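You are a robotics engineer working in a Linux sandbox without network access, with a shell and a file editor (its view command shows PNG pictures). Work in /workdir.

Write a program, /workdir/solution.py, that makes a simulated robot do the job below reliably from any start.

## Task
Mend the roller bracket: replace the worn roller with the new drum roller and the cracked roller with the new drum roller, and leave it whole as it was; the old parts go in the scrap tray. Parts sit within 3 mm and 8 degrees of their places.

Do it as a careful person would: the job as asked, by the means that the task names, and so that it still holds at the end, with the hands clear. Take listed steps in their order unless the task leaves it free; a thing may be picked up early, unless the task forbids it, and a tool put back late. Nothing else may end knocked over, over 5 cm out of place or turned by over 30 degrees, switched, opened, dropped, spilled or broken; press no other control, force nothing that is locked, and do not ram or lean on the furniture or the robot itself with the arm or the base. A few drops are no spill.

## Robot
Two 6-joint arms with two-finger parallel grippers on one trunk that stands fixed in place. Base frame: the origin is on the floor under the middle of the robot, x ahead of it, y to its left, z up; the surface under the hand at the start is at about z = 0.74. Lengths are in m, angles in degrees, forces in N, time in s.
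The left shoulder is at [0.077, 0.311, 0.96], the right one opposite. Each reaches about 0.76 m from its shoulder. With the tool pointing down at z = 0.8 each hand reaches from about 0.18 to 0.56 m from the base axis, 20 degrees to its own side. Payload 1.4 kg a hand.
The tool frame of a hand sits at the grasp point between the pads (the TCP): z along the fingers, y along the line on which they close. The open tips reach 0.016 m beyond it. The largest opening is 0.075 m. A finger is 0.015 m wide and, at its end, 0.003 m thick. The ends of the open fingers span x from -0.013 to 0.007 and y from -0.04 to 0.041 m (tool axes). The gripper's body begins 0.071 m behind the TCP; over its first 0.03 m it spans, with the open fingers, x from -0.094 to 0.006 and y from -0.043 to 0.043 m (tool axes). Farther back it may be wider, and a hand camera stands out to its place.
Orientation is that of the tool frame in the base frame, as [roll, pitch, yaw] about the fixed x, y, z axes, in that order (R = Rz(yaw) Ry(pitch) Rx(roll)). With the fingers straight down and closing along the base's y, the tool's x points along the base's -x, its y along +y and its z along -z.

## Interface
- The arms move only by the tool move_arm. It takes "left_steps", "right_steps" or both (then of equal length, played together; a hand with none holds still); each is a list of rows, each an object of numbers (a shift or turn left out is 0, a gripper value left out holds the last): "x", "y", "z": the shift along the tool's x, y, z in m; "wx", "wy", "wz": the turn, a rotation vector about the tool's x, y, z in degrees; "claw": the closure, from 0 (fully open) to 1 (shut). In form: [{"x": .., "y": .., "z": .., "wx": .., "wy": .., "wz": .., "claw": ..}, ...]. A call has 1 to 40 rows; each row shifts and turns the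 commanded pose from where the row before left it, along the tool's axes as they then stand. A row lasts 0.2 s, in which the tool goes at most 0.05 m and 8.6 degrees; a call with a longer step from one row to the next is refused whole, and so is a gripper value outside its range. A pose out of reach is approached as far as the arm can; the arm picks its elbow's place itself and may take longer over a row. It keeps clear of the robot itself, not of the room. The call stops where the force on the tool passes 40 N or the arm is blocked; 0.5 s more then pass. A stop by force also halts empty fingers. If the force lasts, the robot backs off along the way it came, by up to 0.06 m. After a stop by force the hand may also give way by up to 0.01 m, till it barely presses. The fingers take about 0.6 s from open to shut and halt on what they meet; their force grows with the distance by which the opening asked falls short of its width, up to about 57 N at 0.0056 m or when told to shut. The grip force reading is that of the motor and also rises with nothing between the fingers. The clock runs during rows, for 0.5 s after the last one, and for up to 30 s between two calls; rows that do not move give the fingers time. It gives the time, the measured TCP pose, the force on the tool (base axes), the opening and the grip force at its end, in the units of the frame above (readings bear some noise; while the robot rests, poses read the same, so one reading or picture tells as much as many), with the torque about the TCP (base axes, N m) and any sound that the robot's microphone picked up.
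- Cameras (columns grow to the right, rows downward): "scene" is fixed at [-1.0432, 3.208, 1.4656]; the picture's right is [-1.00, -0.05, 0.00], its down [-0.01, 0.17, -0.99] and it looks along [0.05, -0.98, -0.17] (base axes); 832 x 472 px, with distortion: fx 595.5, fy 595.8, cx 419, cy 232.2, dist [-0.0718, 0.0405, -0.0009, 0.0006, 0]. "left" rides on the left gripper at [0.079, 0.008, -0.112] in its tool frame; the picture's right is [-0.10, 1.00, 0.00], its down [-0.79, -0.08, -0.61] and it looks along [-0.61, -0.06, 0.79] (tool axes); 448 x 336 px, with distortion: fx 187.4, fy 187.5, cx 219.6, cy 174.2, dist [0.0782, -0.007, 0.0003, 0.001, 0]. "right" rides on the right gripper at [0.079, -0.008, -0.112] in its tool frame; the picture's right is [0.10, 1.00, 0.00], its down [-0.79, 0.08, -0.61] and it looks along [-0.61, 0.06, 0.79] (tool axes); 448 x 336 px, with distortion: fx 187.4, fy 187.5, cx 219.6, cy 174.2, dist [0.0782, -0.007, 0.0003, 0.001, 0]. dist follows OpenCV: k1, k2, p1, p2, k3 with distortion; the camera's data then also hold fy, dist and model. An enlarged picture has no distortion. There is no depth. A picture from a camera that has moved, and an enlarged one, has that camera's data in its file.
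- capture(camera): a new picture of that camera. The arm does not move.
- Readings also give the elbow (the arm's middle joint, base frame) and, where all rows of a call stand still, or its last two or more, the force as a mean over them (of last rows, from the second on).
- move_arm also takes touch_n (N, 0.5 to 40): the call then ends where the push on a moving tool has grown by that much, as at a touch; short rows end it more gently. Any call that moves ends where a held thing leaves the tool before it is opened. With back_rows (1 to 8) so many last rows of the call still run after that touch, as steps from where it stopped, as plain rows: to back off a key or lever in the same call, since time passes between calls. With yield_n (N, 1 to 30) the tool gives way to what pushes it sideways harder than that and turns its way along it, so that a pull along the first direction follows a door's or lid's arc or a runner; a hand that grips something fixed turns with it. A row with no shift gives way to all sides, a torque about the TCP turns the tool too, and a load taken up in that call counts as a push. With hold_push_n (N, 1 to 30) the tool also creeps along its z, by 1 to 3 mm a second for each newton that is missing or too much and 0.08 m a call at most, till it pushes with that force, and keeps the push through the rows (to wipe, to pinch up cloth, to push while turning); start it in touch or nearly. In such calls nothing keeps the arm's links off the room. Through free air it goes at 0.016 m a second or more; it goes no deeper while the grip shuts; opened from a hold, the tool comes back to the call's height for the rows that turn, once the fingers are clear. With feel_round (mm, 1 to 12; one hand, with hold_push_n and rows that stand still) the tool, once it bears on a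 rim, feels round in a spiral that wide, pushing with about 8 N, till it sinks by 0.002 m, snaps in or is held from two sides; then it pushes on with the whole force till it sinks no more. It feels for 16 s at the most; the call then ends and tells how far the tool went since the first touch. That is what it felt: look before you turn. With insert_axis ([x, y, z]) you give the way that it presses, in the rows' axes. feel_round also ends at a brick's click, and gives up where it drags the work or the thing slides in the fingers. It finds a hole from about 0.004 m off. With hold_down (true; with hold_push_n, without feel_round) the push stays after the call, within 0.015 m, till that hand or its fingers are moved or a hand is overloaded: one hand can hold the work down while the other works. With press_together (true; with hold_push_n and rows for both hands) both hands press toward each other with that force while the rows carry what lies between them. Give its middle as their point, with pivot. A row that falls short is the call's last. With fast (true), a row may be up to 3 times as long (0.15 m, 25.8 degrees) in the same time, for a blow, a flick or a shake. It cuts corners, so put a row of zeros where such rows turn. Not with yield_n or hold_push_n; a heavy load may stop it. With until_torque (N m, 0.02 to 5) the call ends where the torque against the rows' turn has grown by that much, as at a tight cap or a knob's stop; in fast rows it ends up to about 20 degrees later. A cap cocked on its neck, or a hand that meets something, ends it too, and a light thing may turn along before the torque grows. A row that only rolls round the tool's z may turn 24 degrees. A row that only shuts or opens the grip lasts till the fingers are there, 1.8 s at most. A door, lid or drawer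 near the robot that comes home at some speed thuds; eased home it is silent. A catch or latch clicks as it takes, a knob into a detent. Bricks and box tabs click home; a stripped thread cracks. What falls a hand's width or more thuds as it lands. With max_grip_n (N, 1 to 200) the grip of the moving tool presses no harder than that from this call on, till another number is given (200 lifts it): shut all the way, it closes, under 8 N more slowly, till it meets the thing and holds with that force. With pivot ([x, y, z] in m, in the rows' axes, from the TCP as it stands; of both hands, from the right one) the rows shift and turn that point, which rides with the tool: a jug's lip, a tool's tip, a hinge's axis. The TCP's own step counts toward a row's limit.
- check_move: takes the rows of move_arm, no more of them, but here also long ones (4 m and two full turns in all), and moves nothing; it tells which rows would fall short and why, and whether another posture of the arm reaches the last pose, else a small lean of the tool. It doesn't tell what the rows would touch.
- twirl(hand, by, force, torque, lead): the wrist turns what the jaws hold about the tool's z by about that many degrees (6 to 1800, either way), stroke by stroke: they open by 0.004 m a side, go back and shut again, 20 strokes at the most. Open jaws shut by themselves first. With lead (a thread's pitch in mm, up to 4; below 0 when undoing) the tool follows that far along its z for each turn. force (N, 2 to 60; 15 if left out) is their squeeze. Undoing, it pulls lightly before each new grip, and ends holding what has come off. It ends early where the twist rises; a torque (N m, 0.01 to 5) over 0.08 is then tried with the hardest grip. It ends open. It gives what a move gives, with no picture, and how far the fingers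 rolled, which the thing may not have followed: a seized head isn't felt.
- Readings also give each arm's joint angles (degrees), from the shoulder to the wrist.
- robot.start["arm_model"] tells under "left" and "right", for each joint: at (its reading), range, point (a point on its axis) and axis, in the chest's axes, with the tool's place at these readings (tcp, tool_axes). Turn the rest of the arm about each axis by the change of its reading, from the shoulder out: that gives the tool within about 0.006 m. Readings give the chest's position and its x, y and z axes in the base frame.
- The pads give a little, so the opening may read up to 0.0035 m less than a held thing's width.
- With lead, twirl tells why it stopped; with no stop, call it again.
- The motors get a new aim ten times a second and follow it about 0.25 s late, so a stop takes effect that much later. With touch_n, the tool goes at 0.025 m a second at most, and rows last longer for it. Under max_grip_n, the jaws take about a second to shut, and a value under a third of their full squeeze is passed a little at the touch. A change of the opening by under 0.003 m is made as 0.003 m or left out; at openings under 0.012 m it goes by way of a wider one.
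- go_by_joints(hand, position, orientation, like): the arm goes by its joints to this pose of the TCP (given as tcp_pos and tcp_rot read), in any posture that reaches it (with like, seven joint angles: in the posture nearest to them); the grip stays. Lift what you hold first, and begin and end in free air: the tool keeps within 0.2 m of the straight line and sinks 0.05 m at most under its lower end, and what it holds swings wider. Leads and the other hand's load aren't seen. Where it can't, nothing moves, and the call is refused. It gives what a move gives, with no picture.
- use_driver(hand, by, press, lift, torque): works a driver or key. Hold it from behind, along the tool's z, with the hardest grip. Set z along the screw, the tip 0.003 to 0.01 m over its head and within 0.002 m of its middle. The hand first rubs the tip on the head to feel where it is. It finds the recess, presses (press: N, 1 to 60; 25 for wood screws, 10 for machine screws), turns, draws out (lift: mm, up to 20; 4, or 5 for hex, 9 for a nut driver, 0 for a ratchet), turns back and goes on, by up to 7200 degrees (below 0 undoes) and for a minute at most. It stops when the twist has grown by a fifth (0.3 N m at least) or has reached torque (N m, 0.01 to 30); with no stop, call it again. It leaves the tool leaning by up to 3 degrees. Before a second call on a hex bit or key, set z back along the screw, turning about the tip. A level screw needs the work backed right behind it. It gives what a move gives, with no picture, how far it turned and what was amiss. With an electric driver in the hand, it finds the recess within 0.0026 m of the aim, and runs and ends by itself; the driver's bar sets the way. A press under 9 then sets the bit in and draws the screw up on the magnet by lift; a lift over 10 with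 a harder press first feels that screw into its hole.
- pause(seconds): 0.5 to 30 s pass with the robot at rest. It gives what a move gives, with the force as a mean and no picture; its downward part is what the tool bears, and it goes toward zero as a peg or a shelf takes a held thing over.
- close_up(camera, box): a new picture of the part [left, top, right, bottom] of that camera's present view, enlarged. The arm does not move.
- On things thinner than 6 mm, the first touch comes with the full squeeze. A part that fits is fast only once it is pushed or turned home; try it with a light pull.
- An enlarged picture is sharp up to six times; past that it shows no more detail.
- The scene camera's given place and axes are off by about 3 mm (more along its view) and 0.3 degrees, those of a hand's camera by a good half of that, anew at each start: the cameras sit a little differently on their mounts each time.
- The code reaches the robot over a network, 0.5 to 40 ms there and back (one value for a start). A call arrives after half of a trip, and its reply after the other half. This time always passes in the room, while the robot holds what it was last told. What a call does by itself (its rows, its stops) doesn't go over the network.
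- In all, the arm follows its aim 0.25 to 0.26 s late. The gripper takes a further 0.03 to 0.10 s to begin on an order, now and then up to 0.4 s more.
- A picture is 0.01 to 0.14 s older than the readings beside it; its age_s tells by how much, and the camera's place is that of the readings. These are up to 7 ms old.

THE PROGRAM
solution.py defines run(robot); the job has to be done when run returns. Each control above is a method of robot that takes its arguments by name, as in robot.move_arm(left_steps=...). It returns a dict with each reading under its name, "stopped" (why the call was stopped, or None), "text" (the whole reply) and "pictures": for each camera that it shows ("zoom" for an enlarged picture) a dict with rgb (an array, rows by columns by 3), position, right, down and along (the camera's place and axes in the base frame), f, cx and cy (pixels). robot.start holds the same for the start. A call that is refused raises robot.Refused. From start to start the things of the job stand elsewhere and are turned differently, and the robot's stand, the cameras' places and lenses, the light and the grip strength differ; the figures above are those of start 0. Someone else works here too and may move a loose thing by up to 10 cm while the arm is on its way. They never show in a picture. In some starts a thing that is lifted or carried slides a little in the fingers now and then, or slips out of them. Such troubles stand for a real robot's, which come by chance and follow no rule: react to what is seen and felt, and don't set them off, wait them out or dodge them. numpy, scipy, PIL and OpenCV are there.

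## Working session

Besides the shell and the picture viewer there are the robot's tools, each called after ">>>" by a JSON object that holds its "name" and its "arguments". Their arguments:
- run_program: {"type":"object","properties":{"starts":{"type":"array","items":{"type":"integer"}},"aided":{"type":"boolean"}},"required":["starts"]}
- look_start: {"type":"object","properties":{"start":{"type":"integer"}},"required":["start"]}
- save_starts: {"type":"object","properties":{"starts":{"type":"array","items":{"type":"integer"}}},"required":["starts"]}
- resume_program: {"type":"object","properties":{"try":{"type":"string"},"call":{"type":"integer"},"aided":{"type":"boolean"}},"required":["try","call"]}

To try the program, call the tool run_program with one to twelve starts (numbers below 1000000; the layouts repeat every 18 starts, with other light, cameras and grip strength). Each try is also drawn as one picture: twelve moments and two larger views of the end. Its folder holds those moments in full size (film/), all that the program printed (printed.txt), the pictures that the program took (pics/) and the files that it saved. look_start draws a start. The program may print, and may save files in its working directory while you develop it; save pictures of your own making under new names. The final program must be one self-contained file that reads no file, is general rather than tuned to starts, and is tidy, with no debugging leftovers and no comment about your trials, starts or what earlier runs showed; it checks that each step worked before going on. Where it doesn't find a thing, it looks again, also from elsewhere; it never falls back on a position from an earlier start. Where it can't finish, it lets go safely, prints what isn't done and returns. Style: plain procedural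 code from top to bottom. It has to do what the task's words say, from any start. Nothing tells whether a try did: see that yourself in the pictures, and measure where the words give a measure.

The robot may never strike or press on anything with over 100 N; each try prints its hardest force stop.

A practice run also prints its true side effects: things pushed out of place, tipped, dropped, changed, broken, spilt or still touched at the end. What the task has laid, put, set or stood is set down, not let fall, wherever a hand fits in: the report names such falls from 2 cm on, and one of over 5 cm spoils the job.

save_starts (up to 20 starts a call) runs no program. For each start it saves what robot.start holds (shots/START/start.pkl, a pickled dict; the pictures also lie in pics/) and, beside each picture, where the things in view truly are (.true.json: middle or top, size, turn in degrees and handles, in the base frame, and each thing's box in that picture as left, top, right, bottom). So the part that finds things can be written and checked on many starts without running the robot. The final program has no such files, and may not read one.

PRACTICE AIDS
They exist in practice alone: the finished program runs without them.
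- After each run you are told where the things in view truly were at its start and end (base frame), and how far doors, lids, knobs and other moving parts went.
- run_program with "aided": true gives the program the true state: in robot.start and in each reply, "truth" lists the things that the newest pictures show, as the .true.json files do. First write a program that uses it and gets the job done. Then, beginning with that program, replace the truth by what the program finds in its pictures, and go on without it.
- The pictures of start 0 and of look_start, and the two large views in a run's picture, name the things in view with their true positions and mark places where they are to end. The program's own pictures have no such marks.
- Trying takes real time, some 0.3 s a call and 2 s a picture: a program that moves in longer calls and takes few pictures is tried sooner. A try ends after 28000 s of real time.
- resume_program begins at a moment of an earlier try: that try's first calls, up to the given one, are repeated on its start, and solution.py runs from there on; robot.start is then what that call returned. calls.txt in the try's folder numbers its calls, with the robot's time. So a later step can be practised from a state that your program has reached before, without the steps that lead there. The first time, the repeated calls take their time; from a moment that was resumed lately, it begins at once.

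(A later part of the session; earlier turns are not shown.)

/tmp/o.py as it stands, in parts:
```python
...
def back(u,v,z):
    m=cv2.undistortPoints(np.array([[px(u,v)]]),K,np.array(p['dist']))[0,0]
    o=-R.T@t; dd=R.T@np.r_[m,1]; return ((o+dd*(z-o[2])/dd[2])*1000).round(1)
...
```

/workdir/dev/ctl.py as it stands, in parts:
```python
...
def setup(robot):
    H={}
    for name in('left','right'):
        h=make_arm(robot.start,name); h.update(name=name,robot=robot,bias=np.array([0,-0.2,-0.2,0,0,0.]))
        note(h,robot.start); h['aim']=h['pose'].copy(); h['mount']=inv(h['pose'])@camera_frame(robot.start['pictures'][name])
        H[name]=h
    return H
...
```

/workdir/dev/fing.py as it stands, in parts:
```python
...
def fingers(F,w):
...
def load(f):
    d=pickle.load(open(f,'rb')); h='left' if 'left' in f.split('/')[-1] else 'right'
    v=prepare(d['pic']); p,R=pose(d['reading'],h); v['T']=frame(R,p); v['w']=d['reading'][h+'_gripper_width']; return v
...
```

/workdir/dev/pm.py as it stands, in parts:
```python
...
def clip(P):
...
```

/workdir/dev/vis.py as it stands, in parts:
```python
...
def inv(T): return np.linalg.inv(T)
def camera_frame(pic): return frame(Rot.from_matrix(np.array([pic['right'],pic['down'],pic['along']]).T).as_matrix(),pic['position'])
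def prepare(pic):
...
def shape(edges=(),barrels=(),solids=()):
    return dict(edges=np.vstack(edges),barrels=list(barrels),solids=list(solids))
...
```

View /tmp/m1.png

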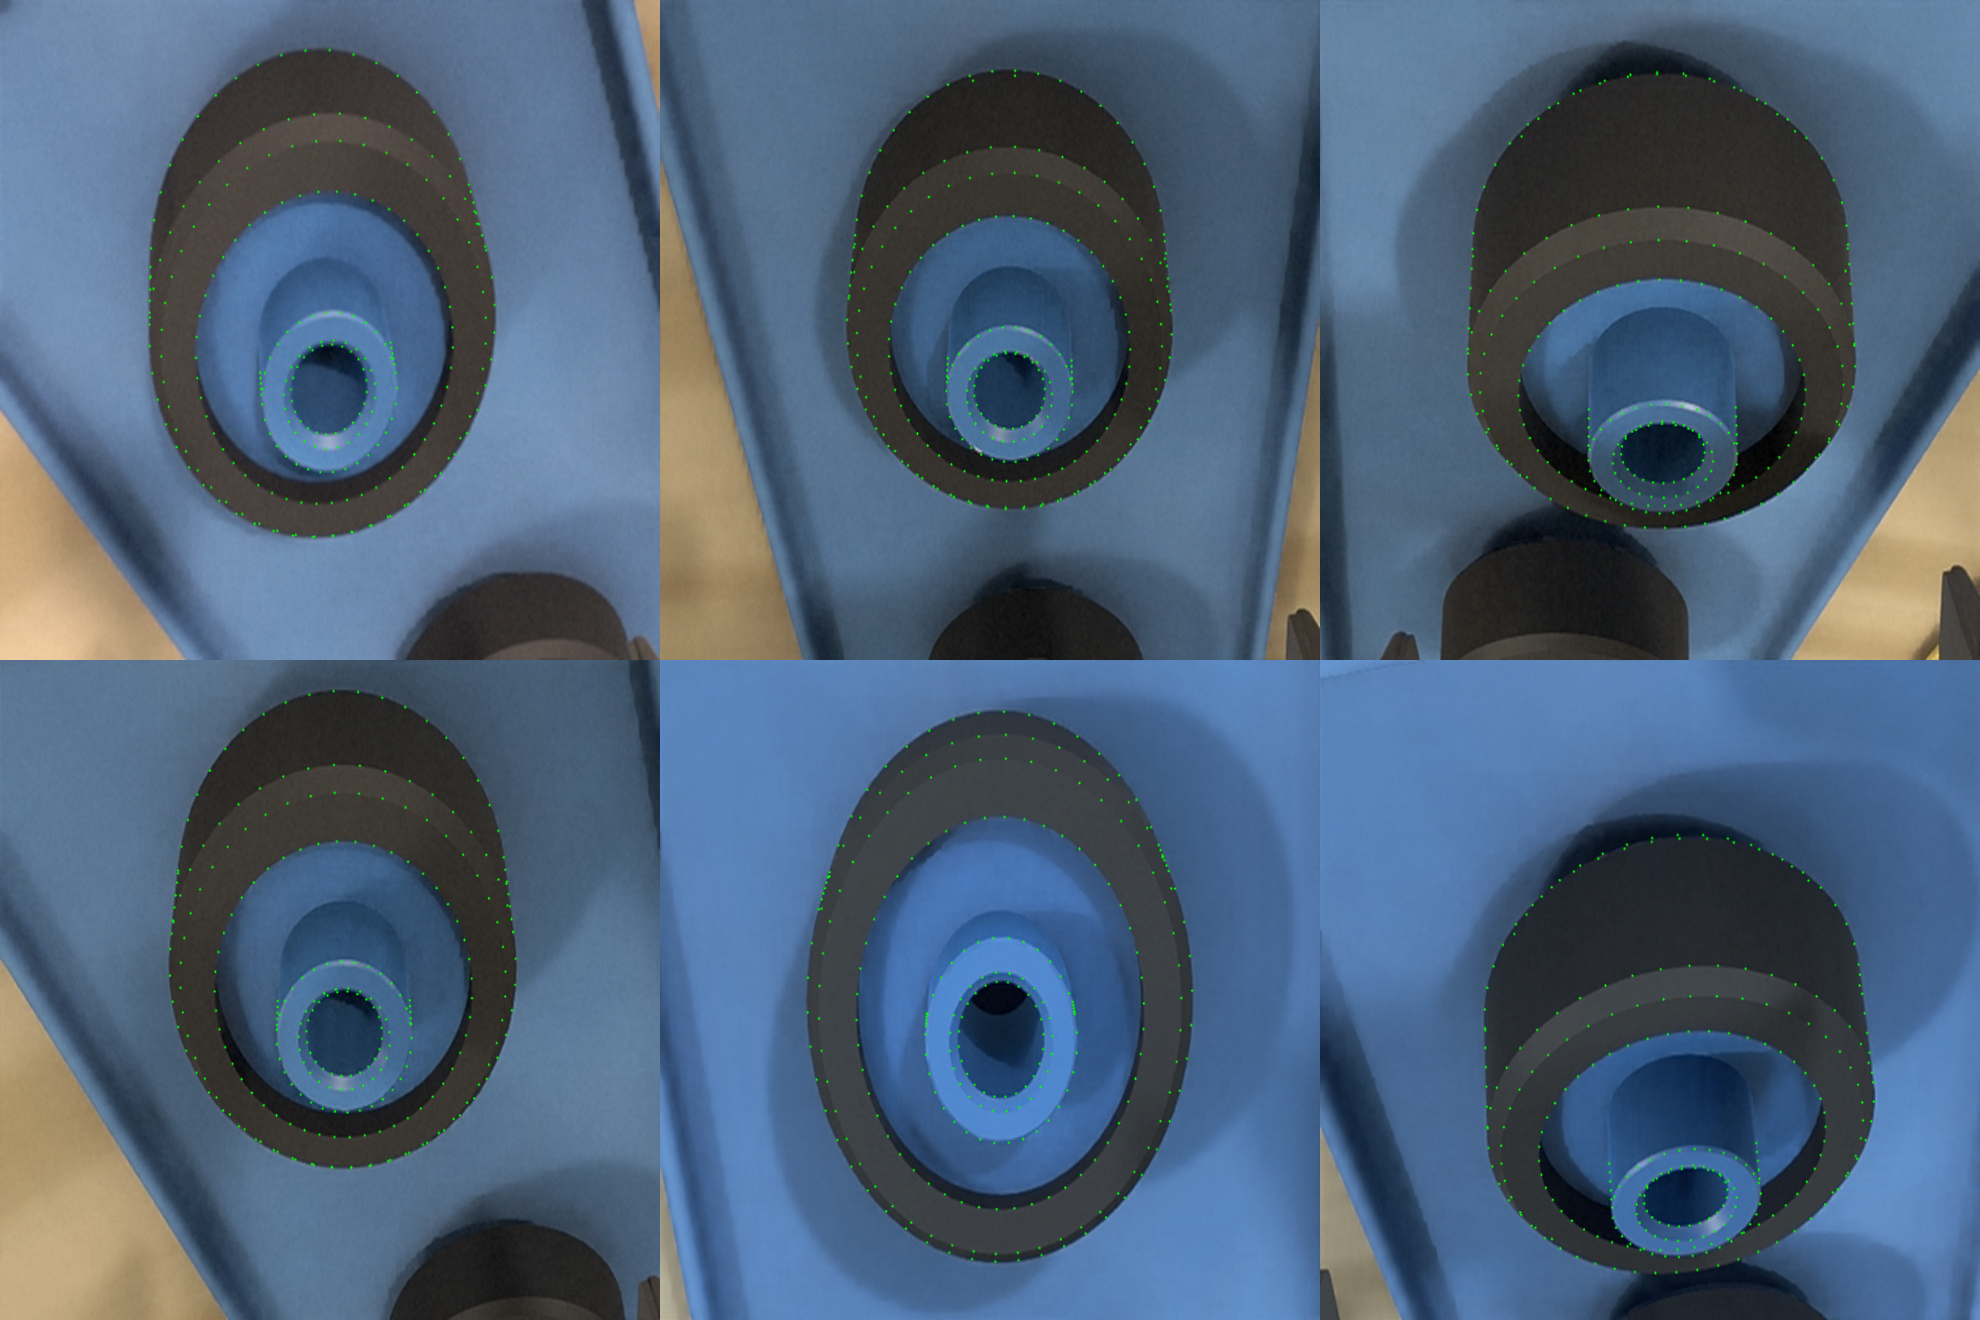

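```bash
mkdir -p /workdir/src; cd /workdir/src
cat > s1_geometry.py <<'E'
"""Mend the roller bracket with two arms.

Each outer shaft carries a roller, a spacer and a push-fit clip.  Shaft by shaft the clip and the
spacer are taken off and laid on the table, the old roller goes to the scrap tray, a new roller
goes on, and the spacer and the clip go back.  Things are found by fitting edge models of them to
the pictures of the hand cameras, afresh before every grip and every fit.

Poses are 4 x 4 matrices in metres.  The sizes of the models are in millimetres.
"""
import cv2
import numpy as np
from numpy.linalg import inv, norm
from scipy.optimize import least_squares
from scipy.spatial import ConvexHull
from scipy.spatial.transform import Rotation

MM = 0.001
TABLE = 0.74
UP = np.array([0.0, 0.0, 1.0])


class Trouble(Exception):
    """A step of the job that could not be done."""


# ------------------------------------------------------------------------------------ geometry

def frame(rotation=np.eye(3), place=(0, 0, 0)):
    pose = np.eye(4)
    pose[:3, :3] = rotation
    pose[:3, 3] = place
    return pose


def spin(vector):
    """The rotation matrix of a rotation vector in radians."""
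    return cv2.Rodrigues(np.array(vector, float))[0]


def spin_vector(rotation):
    return cv2.Rodrigues(np.array(rotation, float))[0].ravel()


def upright(place=(0, 0, 0), yaw=0.0):
    return frame(spin(UP * np.radians(yaw)), place)


def yaw_of(pose):
    return np.degrees(np.arctan2(pose[1, 0], pose[0, 0]))


def wrapped(angle, period=360):
    return (angle + period / 2) % period - period / 2


def raised(pose, height, axis=UP):
    return frame(place=np.asarray(axis) * height) @ pose


def apply(pose, points):
    return np.asarray(points) @ pose[:3, :3].T + pose[:3, 3]


def gap(to, start):
    """The shift and the rotation vector, in base axes, that lead from start to the pose to."""
    return np.concatenate([to[:3, 3] - start[:3, 3], spin_vector(to[:3, :3] @ start[:3, :3].T)])


def advanced(pose, step):
    return frame(spin(step[3:]) @ pose[:3, :3], pose[:3, 3] + step[:3])


def turned_about(pose, vector, pivot):
    rotation = spin(vector)
    return frame(rotation, pivot - rotation @ pivot) @ pose


E
cat > s2_arm.py <<'E'
# ------------------------------------------------------------------------------------ the arms
# The joints are springs with friction.  Moves are planned joint by joint, with the lead that
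# friction needs, and then sent as rows.  A hand's "tilt" and "shift" turn its readings into the
# pose that its camera shows it to have.

JOINTS = [0, 1, 3, 4, 5, 6]
STIFFNESS = np.array([80, 80, 80, 10, 10, 10])              # N m per radian
FRICTION = np.array([0.4, 1.0, 1.0, 1.25, 1.05, 0.78])      # degrees of lead before a joint moves
OPENING = 0.075
TIP = np.array([4, 0, 16]) * MM                             # between the lowest fingertip corners


def make_hand(robot, name):
    start = robot.start
    model = start["arm_model"][name]
    chest = frame(np.array(start["chest axes"]).T, start["chest position"])
    axes = np.array(model["axis"])[JOINTS] @ chest[:3, :3].T
    tool = Rotation.from_matrix(np.array(model["tool_axes"]).T).as_matrix()
    hand = dict(robot=robot, name=name, side=1 if name == "left" else -1,
                at=np.array(model["at"])[JOINTS], range=np.array(model["range"])[JOINTS],
                axes=axes / norm(axes, axis=1)[:, None],
                points=apply(chest, np.array(model["point"])[JOINTS]),
                tool=chest @ frame(tool, model["tcp"]),
                sag=np.array([0, -0.25, -0.1, -0.1, 0, 0]),
                tilt=np.eye(3), shift=np.zeros(3), mount=np.zeros(3), held=None)
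    read(hand, start)
    hand["aim"] = hand["pose"]
    hand["camera"] = dict(start["pictures"][name])
    hand["camera"]["in_tool"] = inv(hand["pose"]) @ camera_frame(hand["camera"])
    return hand


def forward(hand, joints):
    """The tool's pose and the Jacobian at these joint angles."""
    pose = np.eye(4)
    axes, points = [], []
    for axis, point, angle in zip(hand["axes"], hand["points"], np.radians(joints - hand["at"])):
        axes.append(pose[:3, :3] @ axis)
        points.append(apply(pose, point))
        pose = pose @ turned_about(np.eye(4), axis * angle, point)
    pose = pose @ hand["tool"]
    return pose, np.vstack([np.cross(axes, pose[:3, 3] - points).T, np.transpose(axes)])


def inverse(hand, pose, joints):
    """Joint angles near the given ones that put the tool at pose, and whether they get there."""
    low, high = hand["range"].T
    for _ in range(25):
        now, jacobian = forward(hand, joints)
        error = gap(pose, now)
        if np.abs(error).max() < 3e-5:
            return joints, True
        step = np.degrees(np.linalg.solve(jacobian.T @ jacobian + 1e-5 * np.eye(6),
                                          jacobian.T @ error))
        joints = np.clip(joints + step * min(1, 20 / np.abs(step).max()), low, high)
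    return joints, False


def read(hand, reply):
    name = hand["name"]
    rotation = Rotation.from_euler("xyz", reply[name + "_tcp_rot"], degrees=True).as_matrix()
    hand["pose"] = frame(rotation, reply[name + "_tcp_pos"])
    hand["joints"] = inverse(hand, hand["pose"], np.array(reply[name + "_joint angles"])[JOINTS])[0]
    hand["width"] = reply[name + "_gripper_width"]
    hand["reply"] = reply


def where(hand):
    """Where the tool truly is."""
    return frame(hand["tilt"] @ hand["pose"][:3, :3], hand["pose"][:3, 3] + hand["shift"])


def as_read(hand, pose):
    """What the readings say when the tool truly is at pose."""
    return frame(hand["tilt"].T @ pose[:3, :3], pose[:3, 3] - hand["shift"])


def stance(tip, yaw, lean):
    """The tool pose with the fingertips at tip, pointing down and by lean towards yaw."""
    rotation = (spin(UP * np.radians(yaw)) @ spin([0, -np.radians(lean), 0])
                @ np.diag([-1.0, 1.0, -1.0]))
    return frame(rotation, np.asarray(tip) - rotation @ TIP)


def friction(joints):
    return FRICTION + [0, 1.15 * np.sin(np.radians(max(joints[1], 0))), 0, 0, 0, 0]


def drive(hand, aims, rest=1, claw=None, **options):
    """Send the arm through these joint aims.  Tells whether it got through without a stop."""
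    rows = []
    for joints in aims:
        pose = forward(hand, np.clip(joints, hand["range"][:, 0] + 0.3, hand["range"][:, 1] - 0.3))[0]
        step = gap(pose, hand["aim"])
        count = int(max(norm(step[:3]) / 0.049, np.degrees(norm(step[3:])) / 8.5)) + 1
        for _ in range(count):
            own = step.reshape(2, 3) @ hand["aim"][:3, :3] / count
            rows.append(dict(zip(("x", "y", "z", "wx", "wy", "wz"),
                                 map(float, [*own[0], *np.degrees(own[1])]))))
            hand["aim"] = advanced(hand["aim"], step / count)
    rows += [{"x": 0.0} for _ in range(rest)]
    if claw is not None:
        rows[0]["claw"] = float(claw)
    for first in range(0, len(rows), 40):
        steps = {hand["name"] + "_steps": rows[first:first + 40]}
        read(hand, hand["robot"].move_arm(**steps, **options))
        if hand["reply"]["stopped"]:
            hand["aim"] = hand["pose"]
            return False
    return True


def glide(hand, goals, step=0.025, turn=6.0, free=True):
    """Move in straight lines through the goals.  In free air the arm's sag is learnt on the way."""
    joints, start = hand["joints"], hand["pose"]
    travel = np.zeros(6)
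    aims = []
    for goal in goals:
        way = gap(as_read(hand, goal), start)
        count = int(max(norm(way[:3]) / step, np.degrees(norm(way[3:])) / turn)) + 1
        for index in range(1, count + 1):
            reached = inverse(hand, advanced(start, way * index / count), joints)[0]
            change = reached - joints
            travel = np.where(change * travel > 0, travel + change, change)
            joints = reached
            aims.append(joints + hand["sag"] + np.clip(travel / 0.15, -1, 1) * friction(joints))
        start = advanced(start, way)
    if not drive(hand, aims):
        return False
    if free:
        short = joints - hand["joints"]
        if np.any(np.abs(short) > friction(joints) + 1):
            hand["aim"] = forward(hand, aims[-1] - short)[0]
        else:
            hand["sag"] += 0.25 * np.clip(short, -0.6, 0.6) * (np.abs(travel) > 0.8)
    return True


def settle(hand, goal, within, point=TIP, tries=8):
    """Nudge the joints till a point of the tool is within (sideways, in height) of its goal."""
    goal = as_read(hand, goal)
    weight = 1 / np.array([within[0], within[0], within[1], *np.radians([1.2, 1.2, 2.0])])
    extra = np.zeros(6)
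    for _ in range(tries):
        joints = hand["joints"]
        error = np.concatenate([apply(goal, point) - apply(hand["pose"], point),
                                gap(goal, hand["pose"])[3:]]) * weight
        if max(norm(error[:2]), abs(error[2]), norm(error[3:])) < 1:
            return True
        jacobian = forward(hand, joints)[1]
        jacobian[:3] += np.cross(jacobian[3:].T, hand["pose"][:3, :3] @ point).T
        jacobian *= np.radians(1) * weight[:, None]
        reluctance = np.diag([12, 12, 12, 1, 1, 0.5])
        change = np.linalg.solve(jacobian.T @ jacobian + reluctance * 0.3, jacobian.T @ error)
        size = np.abs(change)
        way = np.sign(change) * (size * norm(jacobian, axis=0) > 0.35)
        lead = friction(joints) + np.minimum(size, 1.8 * size - 0.3) + extra
        drive(hand, [joints + hand["sag"] + way * lead], rest=2)
        gain = (hand["joints"] - joints) * way
        extra += np.abs(way) * np.where(gain < 0.4 * size, 0.12, np.where(gain > 1.5 * size, -0.12, 0))
    return False


def bear(hand, joints, forces, rest=2):
    """From these joint angles push straight up (N; below 0 down) with each force in turn."""
    per_newton = np.degrees(forward(hand, joints)[1].T[:, :3] @ hand["tilt"][2] / STIFFNESS)
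    return drive(hand, [joints + hand["sag"] + force * per_newton for force in forces], rest)


def jaws(hand, opening):
    """Let the arm go slack where it is and set the fingers."""
    drive(hand, [hand["joints"] + hand["sag"]], rest=5, claw=1 - min(opening / OPENING, 1))


E
cat > s3_vision.py <<'E'
# ------------------------------------------------------------------------------------ shapes
# A shape has edges (points with their direction), barrels (upright cylinders, whose outline
# depends on the eye) and solids (convex bodies that hide edges).

def circle(radius, z, count=40):
    angle = np.arange(count) * 2 * np.pi / count
    cos, sin, zero = np.cos(angle), np.sin(angle), np.zeros(count)
    return np.column_stack([radius * cos * MM, radius * sin * MM, zero + z * MM, -sin, cos, zero])


def line(start, end, count):
    start, way = np.array(start, float), np.subtract(end, start)
    part = (np.arange(count)[:, None] + 0.5) / count
    return np.hstack([(start + way * part) * MM, np.tile(way / norm(way), (count, 1))])


def solid(points):
    return np.unique(ConvexHull(points).equations.round(6), axis=0)


def drum(*profile):
    return solid(np.vstack([circle(radius, z, 16)[:, :3] for radius, z in profile]))


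def barrel(radius, low, high):
    return np.array([0, 0, low, 0, 0, high, radius]) * MM


def make_shape(edges, barrels=(), solids=()):
    return dict(edges=np.vstack(edges), barrels=list(barrels), solids=list(solids))


def placed(shape, pose):
    edges = shape["edges"]
    return make_shape([np.hstack([apply(pose, edges[:, :3]), edges[:, 3:] @ pose[:3, :3].T])],
                      [np.r_[apply(pose, b[:3]), apply(pose, b[3:6]), b[6]] for b in shape["barrels"]],
                      [planes @ inv(pose) for planes in shape["solids"]])


def joined(shapes):
    return make_shape([shape["edges"] for shape in shapes],
                      [b for shape in shapes for b in shape["barrels"]],
                      [s for shape in shapes for s in shape["solids"]])


def hidden(points, eye, solids, margin):
    """Which points have a solid, grown by margin, between them and the eye."""
    out = np.zeros(len(points), bool)
    for planes in solids:
        here = points @ planes[:, :3].T + planes[:, 3] - margin
        there = planes[:, :3] @ eye + planes[:, 3] - margin
        part = here / np.where(np.abs(here - there) < 1e-12, 1e-12, here - there)
        enter = np.where((here > 0) & (there <= 0), part, 0).max(1)
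        leave = np.where((here <= 0) & (there > 0), part, 1).min(1)
        out |= (enter < leave) & ~((here > 0) & (there > 0)).any(1)
    return out


def outline(shape, eye):
    """All edges of a shape as they lie for an eye in the shape's frame."""
    edges = [shape["edges"]]
    for tube in shape["barrels"]:
        low, high, radius = tube[:3], tube[3:6], tube[6]
        axis = (high - low) / norm(high - low)
        toward = eye - low - axis * ((eye - low) @ axis)
        cos = min(1, radius / norm(toward))
        toward /= norm(toward)
        for side in (1, -1):
            out = radius * (cos * toward + side * np.sqrt(1 - cos * cos) * np.cross(axis, toward))
            edges.append(line((low + out) / MM, (high + out) / MM, 4 + int(norm(high - low) / 0.004)))
    return np.vstack(edges)


# ------------------------------------------------------------------------------------ pictures

def camera_frame(picture):
    axes = np.array([picture["right"], picture["down"], picture["along"]]).T
    return frame(Rotation.from_matrix(axes).as_matrix(), picture["position"])


def project(view, points):
    local = (np.asarray(points) - view["frame"][:3, 3]) @ view["frame"][:3, :3]
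    depth = np.maximum(local[..., 2], 1e-3)
    x, y = local[..., 0] / depth, local[..., 1] / depth
    if "dist" in view:
        k1, k2, p1, p2, _ = view["dist"]
        r2 = np.minimum(x * x + y * y, 4)
        k = 1 + k1 * r2 + k2 * r2 * r2
        x, y = (x * k + 2 * p1 * x * y + p2 * (r2 + 2 * x * x),
                y * k + p1 * (r2 + 2 * y * y) + 2 * p2 * x * y)
    return np.stack([view["cx"] + view["f"] * x, view["cy"] + view.get("fy", view["f"]) * y], -1)


def make_view(picture):
    """A picture with its tone (brightness, warmth, purpleness) and its edge tensor."""
    view = dict(picture)
    red, green, blue = cv2.split(np.log(cv2.GaussianBlur(view["rgb"].astype(np.float32), (0, 0), 0.9) + 15))
    view["tone"] = cv2.merge([(red + green + blue) / 3, 1.5 * cv2.GaussianBlur(red - blue, (0, 0), 0.6),
                              cv2.GaussianBlur(red + blue - 2 * green, (0, 0), 0.6)])
    dx = cv2.Sobel(view["tone"], cv2.CV_32F, 1, 0) / 8
    dy = cv2.Sobel(view["tone"], cv2.CV_32F, 0, 1) / 8
    view["tensor"] = cv2.merge([(dx * dx).sum(2), (dx * dy).sum(2), (dy * dy).sum(2)])
    grain = np.sqrt(np.percentile(view["tensor"][..., 0] + view["tensor"][..., 2], 40))
    view["knee"] = 3 * grain + 0.004
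    view["maps"] = {}
    return view


def aim_view(hand, view):
    """Place a view's camera, and the gripper that blocks it, by what is known of the hand."""
    view["tool"] = frame(hand["tilt"] @ view["read"][:3, :3], view["read"][:3, 3] + hand["shift"])
    view["frame"] = view["tool"] @ frame(place=-hand["mount"]) @ inv(view["read"]) @ camera_frame(view)
    view["gripper"] = [apply(view["tool"], corners) for corners in gripper_corners(view["width"])]
    view["screens"] = [solid(corners) for corners in view["gripper"]]
    return view


def take_view(hand, centre=None, radius=None):
    """A new picture from the hand: whole, or enlarged about a ball at centre."""
    robot, camera = hand["robot"], hand["camera"]
    picture = None
    if centre is not None:
        camera["frame"] = where(hand) @ frame(place=-hand["mount"]) @ camera["in_tool"]
        size = np.array(camera["rgb"].shape[1::-1])
        rim = project(camera, centre + radius * circle(1000, 0, 8)[:, :3] @ camera["frame"][:3, :3].T)
        half = np.minimum(max(np.ptp(rim, axis=0).max() / 2, 38), size / 2 - 1)
        middle = np.clip((rim.min(0) + rim.max(0)) / 2, half, size - half)
        box = [int(edge) for edge in (*(middle - half), *(middle + half))]
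        picture = robot.close_up(camera=hand["name"], box=box)["pictures"]["zoom"]
    if picture is None:
        picture = robot.capture(camera=hand["name"])["pictures"][hand["name"]]
    view = make_view(picture)
    view.update(read=hand["pose"], width=hand["width"])
    return aim_view(hand, view)


def open_pixels(view):
    """Where the gripper does not block the picture."""
    mask = np.ones(view["rgb"].shape[:2], np.uint8)
    for corners in view["gripper"]:
        corners = np.vstack([corners, *((corners + corner) / 2 for corner in corners)])
        cv2.fillConvexPoly(mask, cv2.convexHull(project(view, corners).astype(np.int32)), 0)
    reach = 2 * int(view["f"] / 45) + 1
    return cv2.erode(mask, np.ones((reach, reach)))


def seen_edges(view, shape, pose, screens):
    """The shape's edge points that show in the view, with their pixels and their normals."""
    eye = apply(inv(pose), view["frame"][:3, 3])
    edges = outline(shape, eye)
    points = apply(pose, edges[:, :3])
    pixels = project(view, points)
    shown = np.all((pixels > 3) & (pixels < np.array(view["rgb"].shape[1::-1]) - 4), axis=1)
    shown[shown] = ~hidden(edges[shown, :3], eye, shape["solids"], -0.0003)
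    shown[shown] = ~hidden(points[shown], view["frame"][:3, 3], screens, 0.0012)
    points, pixels = points[shown], pixels[shown]
    along = project(view, points + edges[shown, 3:] @ pose[:3, :3].T * 1e-4) - pixels
    return points, pixels, along[:, ::-1] * [-1, 1] / (norm(along, axis=1)[:, None] + 1e-12)


def edge_strength(view, tensor, nx, ny):
    """How surely (0 to 1) there is an edge with this normal, and its raw contrast."""
    across = tensor[..., 0] * nx * nx + 2 * tensor[..., 1] * nx * ny + tensor[..., 2] * ny * ny
    clear = np.maximum(3 * across - 2 * (tensor[..., 0] + tensor[..., 2]), 0)
    return clear / (clear + view["knee"] ** 2), np.sqrt(np.maximum(across, 0))


def ridges(view, pixels, normals, reach):
    """Offsets and sureness of the picture's edges along each normal."""
    offsets = np.arange(-reach - 1, reach + 2)
    spots = (pixels[:, None] + normals[:, None] * offsets[None, :, None]).astype(np.float32)
    tensor = cv2.remap(view["tensor"], spots[..., 0], spots[..., 1], cv2.INTER_LINEAR)
    sure, raw = edge_strength(view, tensor, normals[:, :1], normals[:, 1:])
    before, here, after = raw[:, :-2], raw[:, 1:-1], raw[:, 2:]
    peak = (here >= before) & (here > after)
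    fine = np.where(peak, 0.5 * (after - before) / np.maximum(2 * here - before - after, 1e-9), 0)
    return offsets[1:-1] + fine, peak * sure[:, 1:-1]


def agreement(view, shape, pose, screens):
    """The share of the shape's visible edges that the picture bears out."""
    _, pixels, normals = seen_edges(view, shape, pose, screens)
    if len(pixels) < 15:
        return 0.0
    offsets, sure = ridges(view, pixels, normals, 3)
    return float((sure * np.exp(-0.5 * (offsets / 1.2) ** 2)).max(1).mean())


def fit(view, shape, pose, prior, leeway, screens, sigmas=(4, 2.5, 1.7, 1.2)):
    """Draw a pose to the picture's edges.  leeway is its likely error about the prior, along
    (mm) and about (degrees) the prior's own axes.  Gives the pose and its agreement."""
    own = np.kron(np.eye(2), prior[:3, :3].T)
    stiff = own / np.r_[np.multiply(leeway[:3], MM), np.radians(leeway[3:])][:, None]
    for sigma in sigmas:
        points, pixels, normals = seen_edges(view, shape, pose, screens)
        if len(points) < 15:
            return pose, 0.0
        offsets, sure = ridges(view, pixels, normals, int(3 * sigma + 3))
        slope = np.column_stack([((project(view, points + axis * 1e-5) - pixels) * normals).sum(1) / 1e-5
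                                 for axis in np.eye(3)])
        jacobian = np.hstack([slope, np.cross(points - pose[:3, 3], slope)])
        local = apply(inv(pose), points)
        for _ in range(6):
            moved = ((project(view, apply(pose, local)) - pixels) * normals).sum(1)
            pull = sure * np.exp(-0.5 * ((offsets - moved[:, None]) / sigma) ** 2)
            total = pull.sum(1)
            error = (pull * offsets).sum(1) / (total + 1e-9) - moved
            weight = total / (total + 0.25) / (2 * sigma * sigma)
            pose = advanced(pose, np.linalg.solve(
                jacobian.T @ (jacobian * weight[:, None]) + stiff.T @ stiff,
                jacobian.T @ (weight * error) + stiff.T @ stiff @ gap(prior, pose)))
    return pose, agreement(view, shape, pose, screens)


def edge_maps(view, blur):
    """For twelve directions, how much more edge there is near each pixel than around it."""
    if blur not in view["maps"]:
        maps = []
        for angle in np.arange(12) * np.pi / 12:
            sure = edge_strength(view, view["tensor"], np.cos(angle), np.sin(angle))[0]
            near = cv2.dilate(sure.astype(np.float32), np.ones((blur, blur)))
            near = cv2.GaussianBlur(near, (0, 0), 0.4 * blur)
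            maps.append(near - 0.6 * cv2.GaussianBlur(near, (0, 0), 3 * blur))
        view["maps"][blur] = np.array(maps)
    return view["maps"][blur]


def sweep(view, shape, starts, reach, blur, keep, masked=True):
    """The likeliest poses when each start is slid up to reach across its own x-y plane."""
    maps = edge_maps(view, blur) * (open_pixels(view) if masked else 1)
    maps = np.pad(maps, ((0, 0), (1, 1), (1, 1)))
    found = []
    for start in starts:
        points, _, normals = seen_edges(view, shape, start, ())
        if len(points) < 15:
            continue
        total = len(outline(shape, apply(inv(start), view["frame"][:3, 3])))
        share = min(1, len(points) / (0.45 * total))
        every = len(points) // 160 + 1
        points, normals = points[::every], normals[::every]
        pitch = 0.6 * blur * norm(points.mean(0) - view["frame"][:3, 3]) / view["f"]
        ticks = np.linspace(-reach, reach, 2 * int(reach / pitch) + 3)
        shifts = np.stack(np.meshgrid(ticks, ticks), -1) @ start[:3, :2].T
        pixels = np.rint(project(view, points + shifts[:, :, None]) + 1).astype(int)
        pixels = np.clip(pixels, 0, np.array(maps.shape[:0:-1]) - 1)
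        direction = np.rint(np.arctan2(normals[:, 1], normals[:, 0]) * 12 / np.pi).astype(int) % 12
        score = maps[direction, pixels[..., 1], pixels[..., 0]].mean(2) * share
        peaks = score == cv2.dilate(score, np.ones((5, 5)))
        for index in np.argsort(-score[peaks])[:keep]:
            found.append((score[peaks][index], frame(place=shifts[peaks][index]) @ start))
    best = []
    for _, pose in sorted(found, key=lambda entry: -entry[0]):
        if len(best) < keep and all(norm(gap(pose, other) * [1, 1, 1, 0, 0, 0.03]) > 0.004 for other in best):
            best.append(pose)
    return best


E
cat > s4_models.py <<'E'
# ------------------------------------------------------------------------------------ models
# Parts have their origin in the middle of their underside.  The bracket has its origin on the
# table under its middle, x along it and y towards its flange.

SHAFTS = ((-125, 15), (125, 15))
IDLER = (0, -15)
SHAFT_TOP = 74
SEATS = {"roller": 21, "spacer": 55, "clip": 63}


def gripper_corners(width):
    """The corners of the convex pieces of the gripper, in the tool frame."""
    pieces = [[(x, y, z) for x in (-94, 8) for y in (-46, 46) for z in (-71, -104)],
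              [(x, y, z) for x in (-75, 8) for y in (-46, 46) for z in (-62, -71)]]
    tip, knee, base = (4, -9.7, 2.4, 16), (4, -27.6, 7.3, -11.3), (7, -61, 24, -62)
    for side in (1, -1):
        for levels in ((tip, knee), (knee, base)):
            pieces.append([(x, side * (width / MM / 2 + y), z) for near, far, thick, z in levels
                           for x in (near, far) for y in (0, thick)])
    return [np.array(piece) * MM for piece in pieces]


def finger_shape(width):
    edges = []
    for side in (1, -1):
        def at(x, y, z):
            return x, side * (width / MM / 2 + 0.17 + y), z
        edges += [line(at(4, 0.5, 16), at(4, 1.9, 16), 4), line(at(4, 2.4, 16), at(4, 7.3, -11.3), 12),
                  line(at(4, 7.3, -11.3), at(6, 17.5, -40), 12), line(at(4, 0, 16), at(-9.7, 0, 16), 6),
                  line(at(-9.7, 0, 16), at(-46.5, 0, -40), 20)]
    return make_shape(edges)


def roller_shape():
    edges = [circle(29, 9), circle(29, 25), circle(27.1, 27), circle(21.5, 27),
             circle(11, 34, 28), circle(6.25, 33, 20)]
    return make_shape(edges, [barrel(29, 9, 25), barrel(11, 27, 33)],
                      [drum((27, 7), (29, 9), (29, 25), (27, 27)), drum((11, 0), (11, 31))])


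def spacer_shape():
    return make_shape([circle(12.3, 0, 36), circle(12.3, 6.7, 36), circle(6.4, 7, 20)],
                      [barrel(12.3, 0, 7)], [drum((12.3, 0), (12.3, 7))])


def clip_shape():
    corners = [apply(upright(yaw=yaw), corner) for yaw in (0, 120, 240)
               for corner in ((2, 17.05, 0), (-2, 17.05, 0), (-8.1, 4.7, 0))]
    top = UP * 8.8
    edges = [circle(6.3, 8.8, 20)]
    for index, (start, end) in enumerate(zip(corners, corners[1:] + corners[:1])):
        count = 7 if index % 3 else 2
        edges += [line(start, end, count), line(start + top, end + top, count)]
        if index % 3 < 2:
            edges.append(line(start + UP, start + top - UP, 2))
    return make_shape(edges, [], [solid(0.97 * MM * np.vstack([corners, corners + top]))])


def frame_shape():
    """What never leaves the bracket: plate, flange, shafts, washers and the idler's stack."""
    edges = [line((60, -61.7, 5), (-60, -61.7, 5), 24), line((170, 62.8, 22), (-170, 62.8, 22), 64),
             line((170, 59.6, 5), (-170, 59.6, 5), 32)]
    for side in (1, -1):
        edges += [line((side * 169.7, 59.6, 5), (side * 169.7, -28, 5), 20),
                  line((side * 159, -39.2, 5), (side * 60, -61.7, 5), 22),
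                  line((side * 169.7, 59.6, 5), (side * 169.7, 59.6, 22), 3)]
    shaft = make_shape([circle(2.95, SHAFT_TOP, 12), circle(13, 21, 24)], [barrel(6, 22, 70)],
                       [drum((6, 21), (6, 70)), drum((13, 18), (13, 21))])
    idler = make_shape([circle(25, 26.9), circle(25, 49.6)], [],
                       [drum((25, 48.6), (25, 49.6)), drum((20, 26.9), (20, 49.6))])
    shapes = [make_shape(edges), placed(idler, seat(IDLER, 0)),
              placed(SHAPES["spacer"], seat(IDLER, SEATS["spacer"])),
              placed(SHAPES["clip"], seat(IDLER, SEATS["clip"]))]
    return joined(shapes + [placed(shaft, seat(spot, 0)) for spot in (*SHAFTS, IDLER)])


def seat(spot, height):
    return frame(place=np.array([*spot, height]) * MM)


SHAPES = {"roller": roller_shape(), "spacer": spacer_shape(), "clip": clip_shape()}
FRAME = frame_shape()


E
cat > /tmp/t.py <<'E'
import pickle,glob,time
exec(''.join(open(f).read() for f in sorted(glob.glob('/workdir/src/s[1-4]*.py'))))
class R: start=pickle.load(open('/workdir/runs/005_start0/start.pkl','rb'))
h=make_hand(R,'left'); print(h['range'],h['points'])
t=time.time()
for p,y,l in (((0.36,0.17,1.04),-15,15),((0.33,0.2,0.98),0,0),((0.5,0.28,1.0),0,20),((0.3,0.45,1.0),20,10),((0.36,0.17,1.1),-15,20)):
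    print(inverse(h,stance(p,y,l),np.array([0,30,110,30,90,0.])))
print(time.time()-t)
ims=[]
for f in ('0','0.55','1.0'):
    d=pickle.load(open(f'/workdir/runs/005_start0/fing_left{f}.pkl','rb')); read(h,d['reading']); h['mount']=np.array([2.28,2.71,0.25])*MM
    v=make_view(d['pic']); v.update(read=h['pose'],width=h['width']); aim_view(h,v)
    im=(255*(v['rgb']/255)**0.6).astype(np.uint8); im[open_pixels(v)==0,0]=200; ims.append(im)
cv2.imwrite('/tmp/m1.png',np.hstack(ims)[...,::-1])
E
python3 /tmp/t.py
```

```text
[[-148.  173.]
 [ -88.  118.]
 [   2.  175.]
 [ -88.   88.]
 [   2.  178.]
 [-118.  118.]] [[0.05988    0.300024   0.9192    ]
 [0.0765756  0.31103068 0.9601    ]
 [0.1000694  0.32654008 1.2226    ]
 [0.30991396 0.46522404 1.2042    ]
 [0.3422054  0.48663696 1.1298    ]
 [0.30871404 0.46502356 1.0949    ]]
(array([23.46214241, 10.52778044, 74.65491838, 79.97098661, 92.17451227,
        8.15554099]), True)
(array([17.46987214, 13.58103926, 85.74005774, 80.67703623, 89.99696889,
       17.44672398]), True)
(array([ 2.72857596, 31.01179957, 56.42837119, 72.5786693 , 90.92356564,
        2.54236958]), True)
(array([-31.3480189 ,   3.54968986,  91.739228  ,  74.90175153,
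        88.03600649, -11.20294669]), True)
(array([23.90810806, 11.92517302, 58.37503553, 88.        , 93.02651637,
        8.35697994]), False)
0.0073697566986083984
```

View /tmp/m1.png

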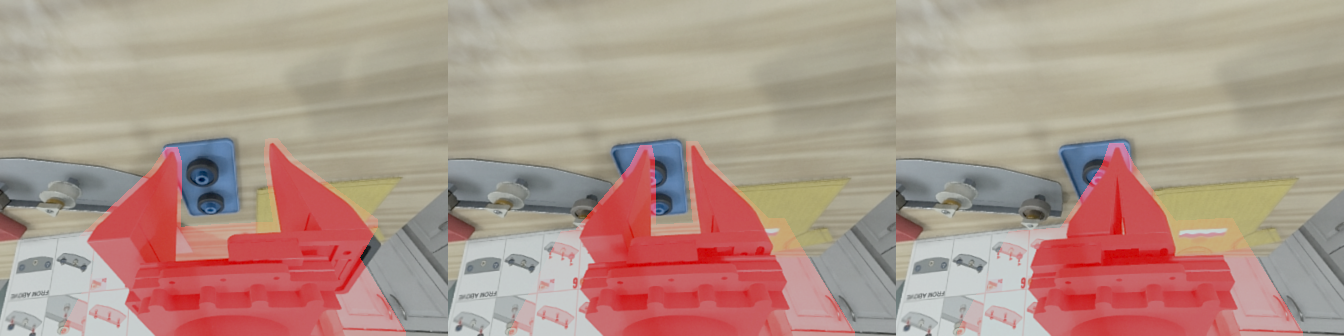

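```bash
cd /workdir/src
cat > /workdir/dev/x_survey.py <<'E'
import pickle
def run(robot):
    hands=[make_hand(robot,n) for n in('left','right')]
    out=[]
    def park(h): glide(h,[stance((0.28,h['side']*0.45,0.98),h['side']*20,10)],0.04,8)
    def keep(h,v): out.append((h['name'],{k:x for k,x in v.items() if k not in('tone','tensor','maps','screens','gripper')}))
    for h in hands: park(h)
    for h in hands:
        s=h['side']
        for i,(x,y,z,yaw,lean) in enumerate(((0.33,0.30,0.98,0,0),(0.48,0.30,1.0,0,18),(0.36,0.12,1.04,-10,15),(0.33,0.08,0.97,-20,0))):
            glide(h,[stance((x,s*y,z),s*yaw,lean)],0.04,8); keep(h,take_view(h))
            if i==0: keep(h,take_view(h,apply(where(h),(0,0,0)),0.055))
        park(h)
    pickle.dump(dict(views=out,start={k:v for k,v in robot.start.items()}),open('survey.pkl','wb'))
E
cat s[1-4]*.py ../dev/x_survey.py > ../solution.py
```

```text
(no output)
```

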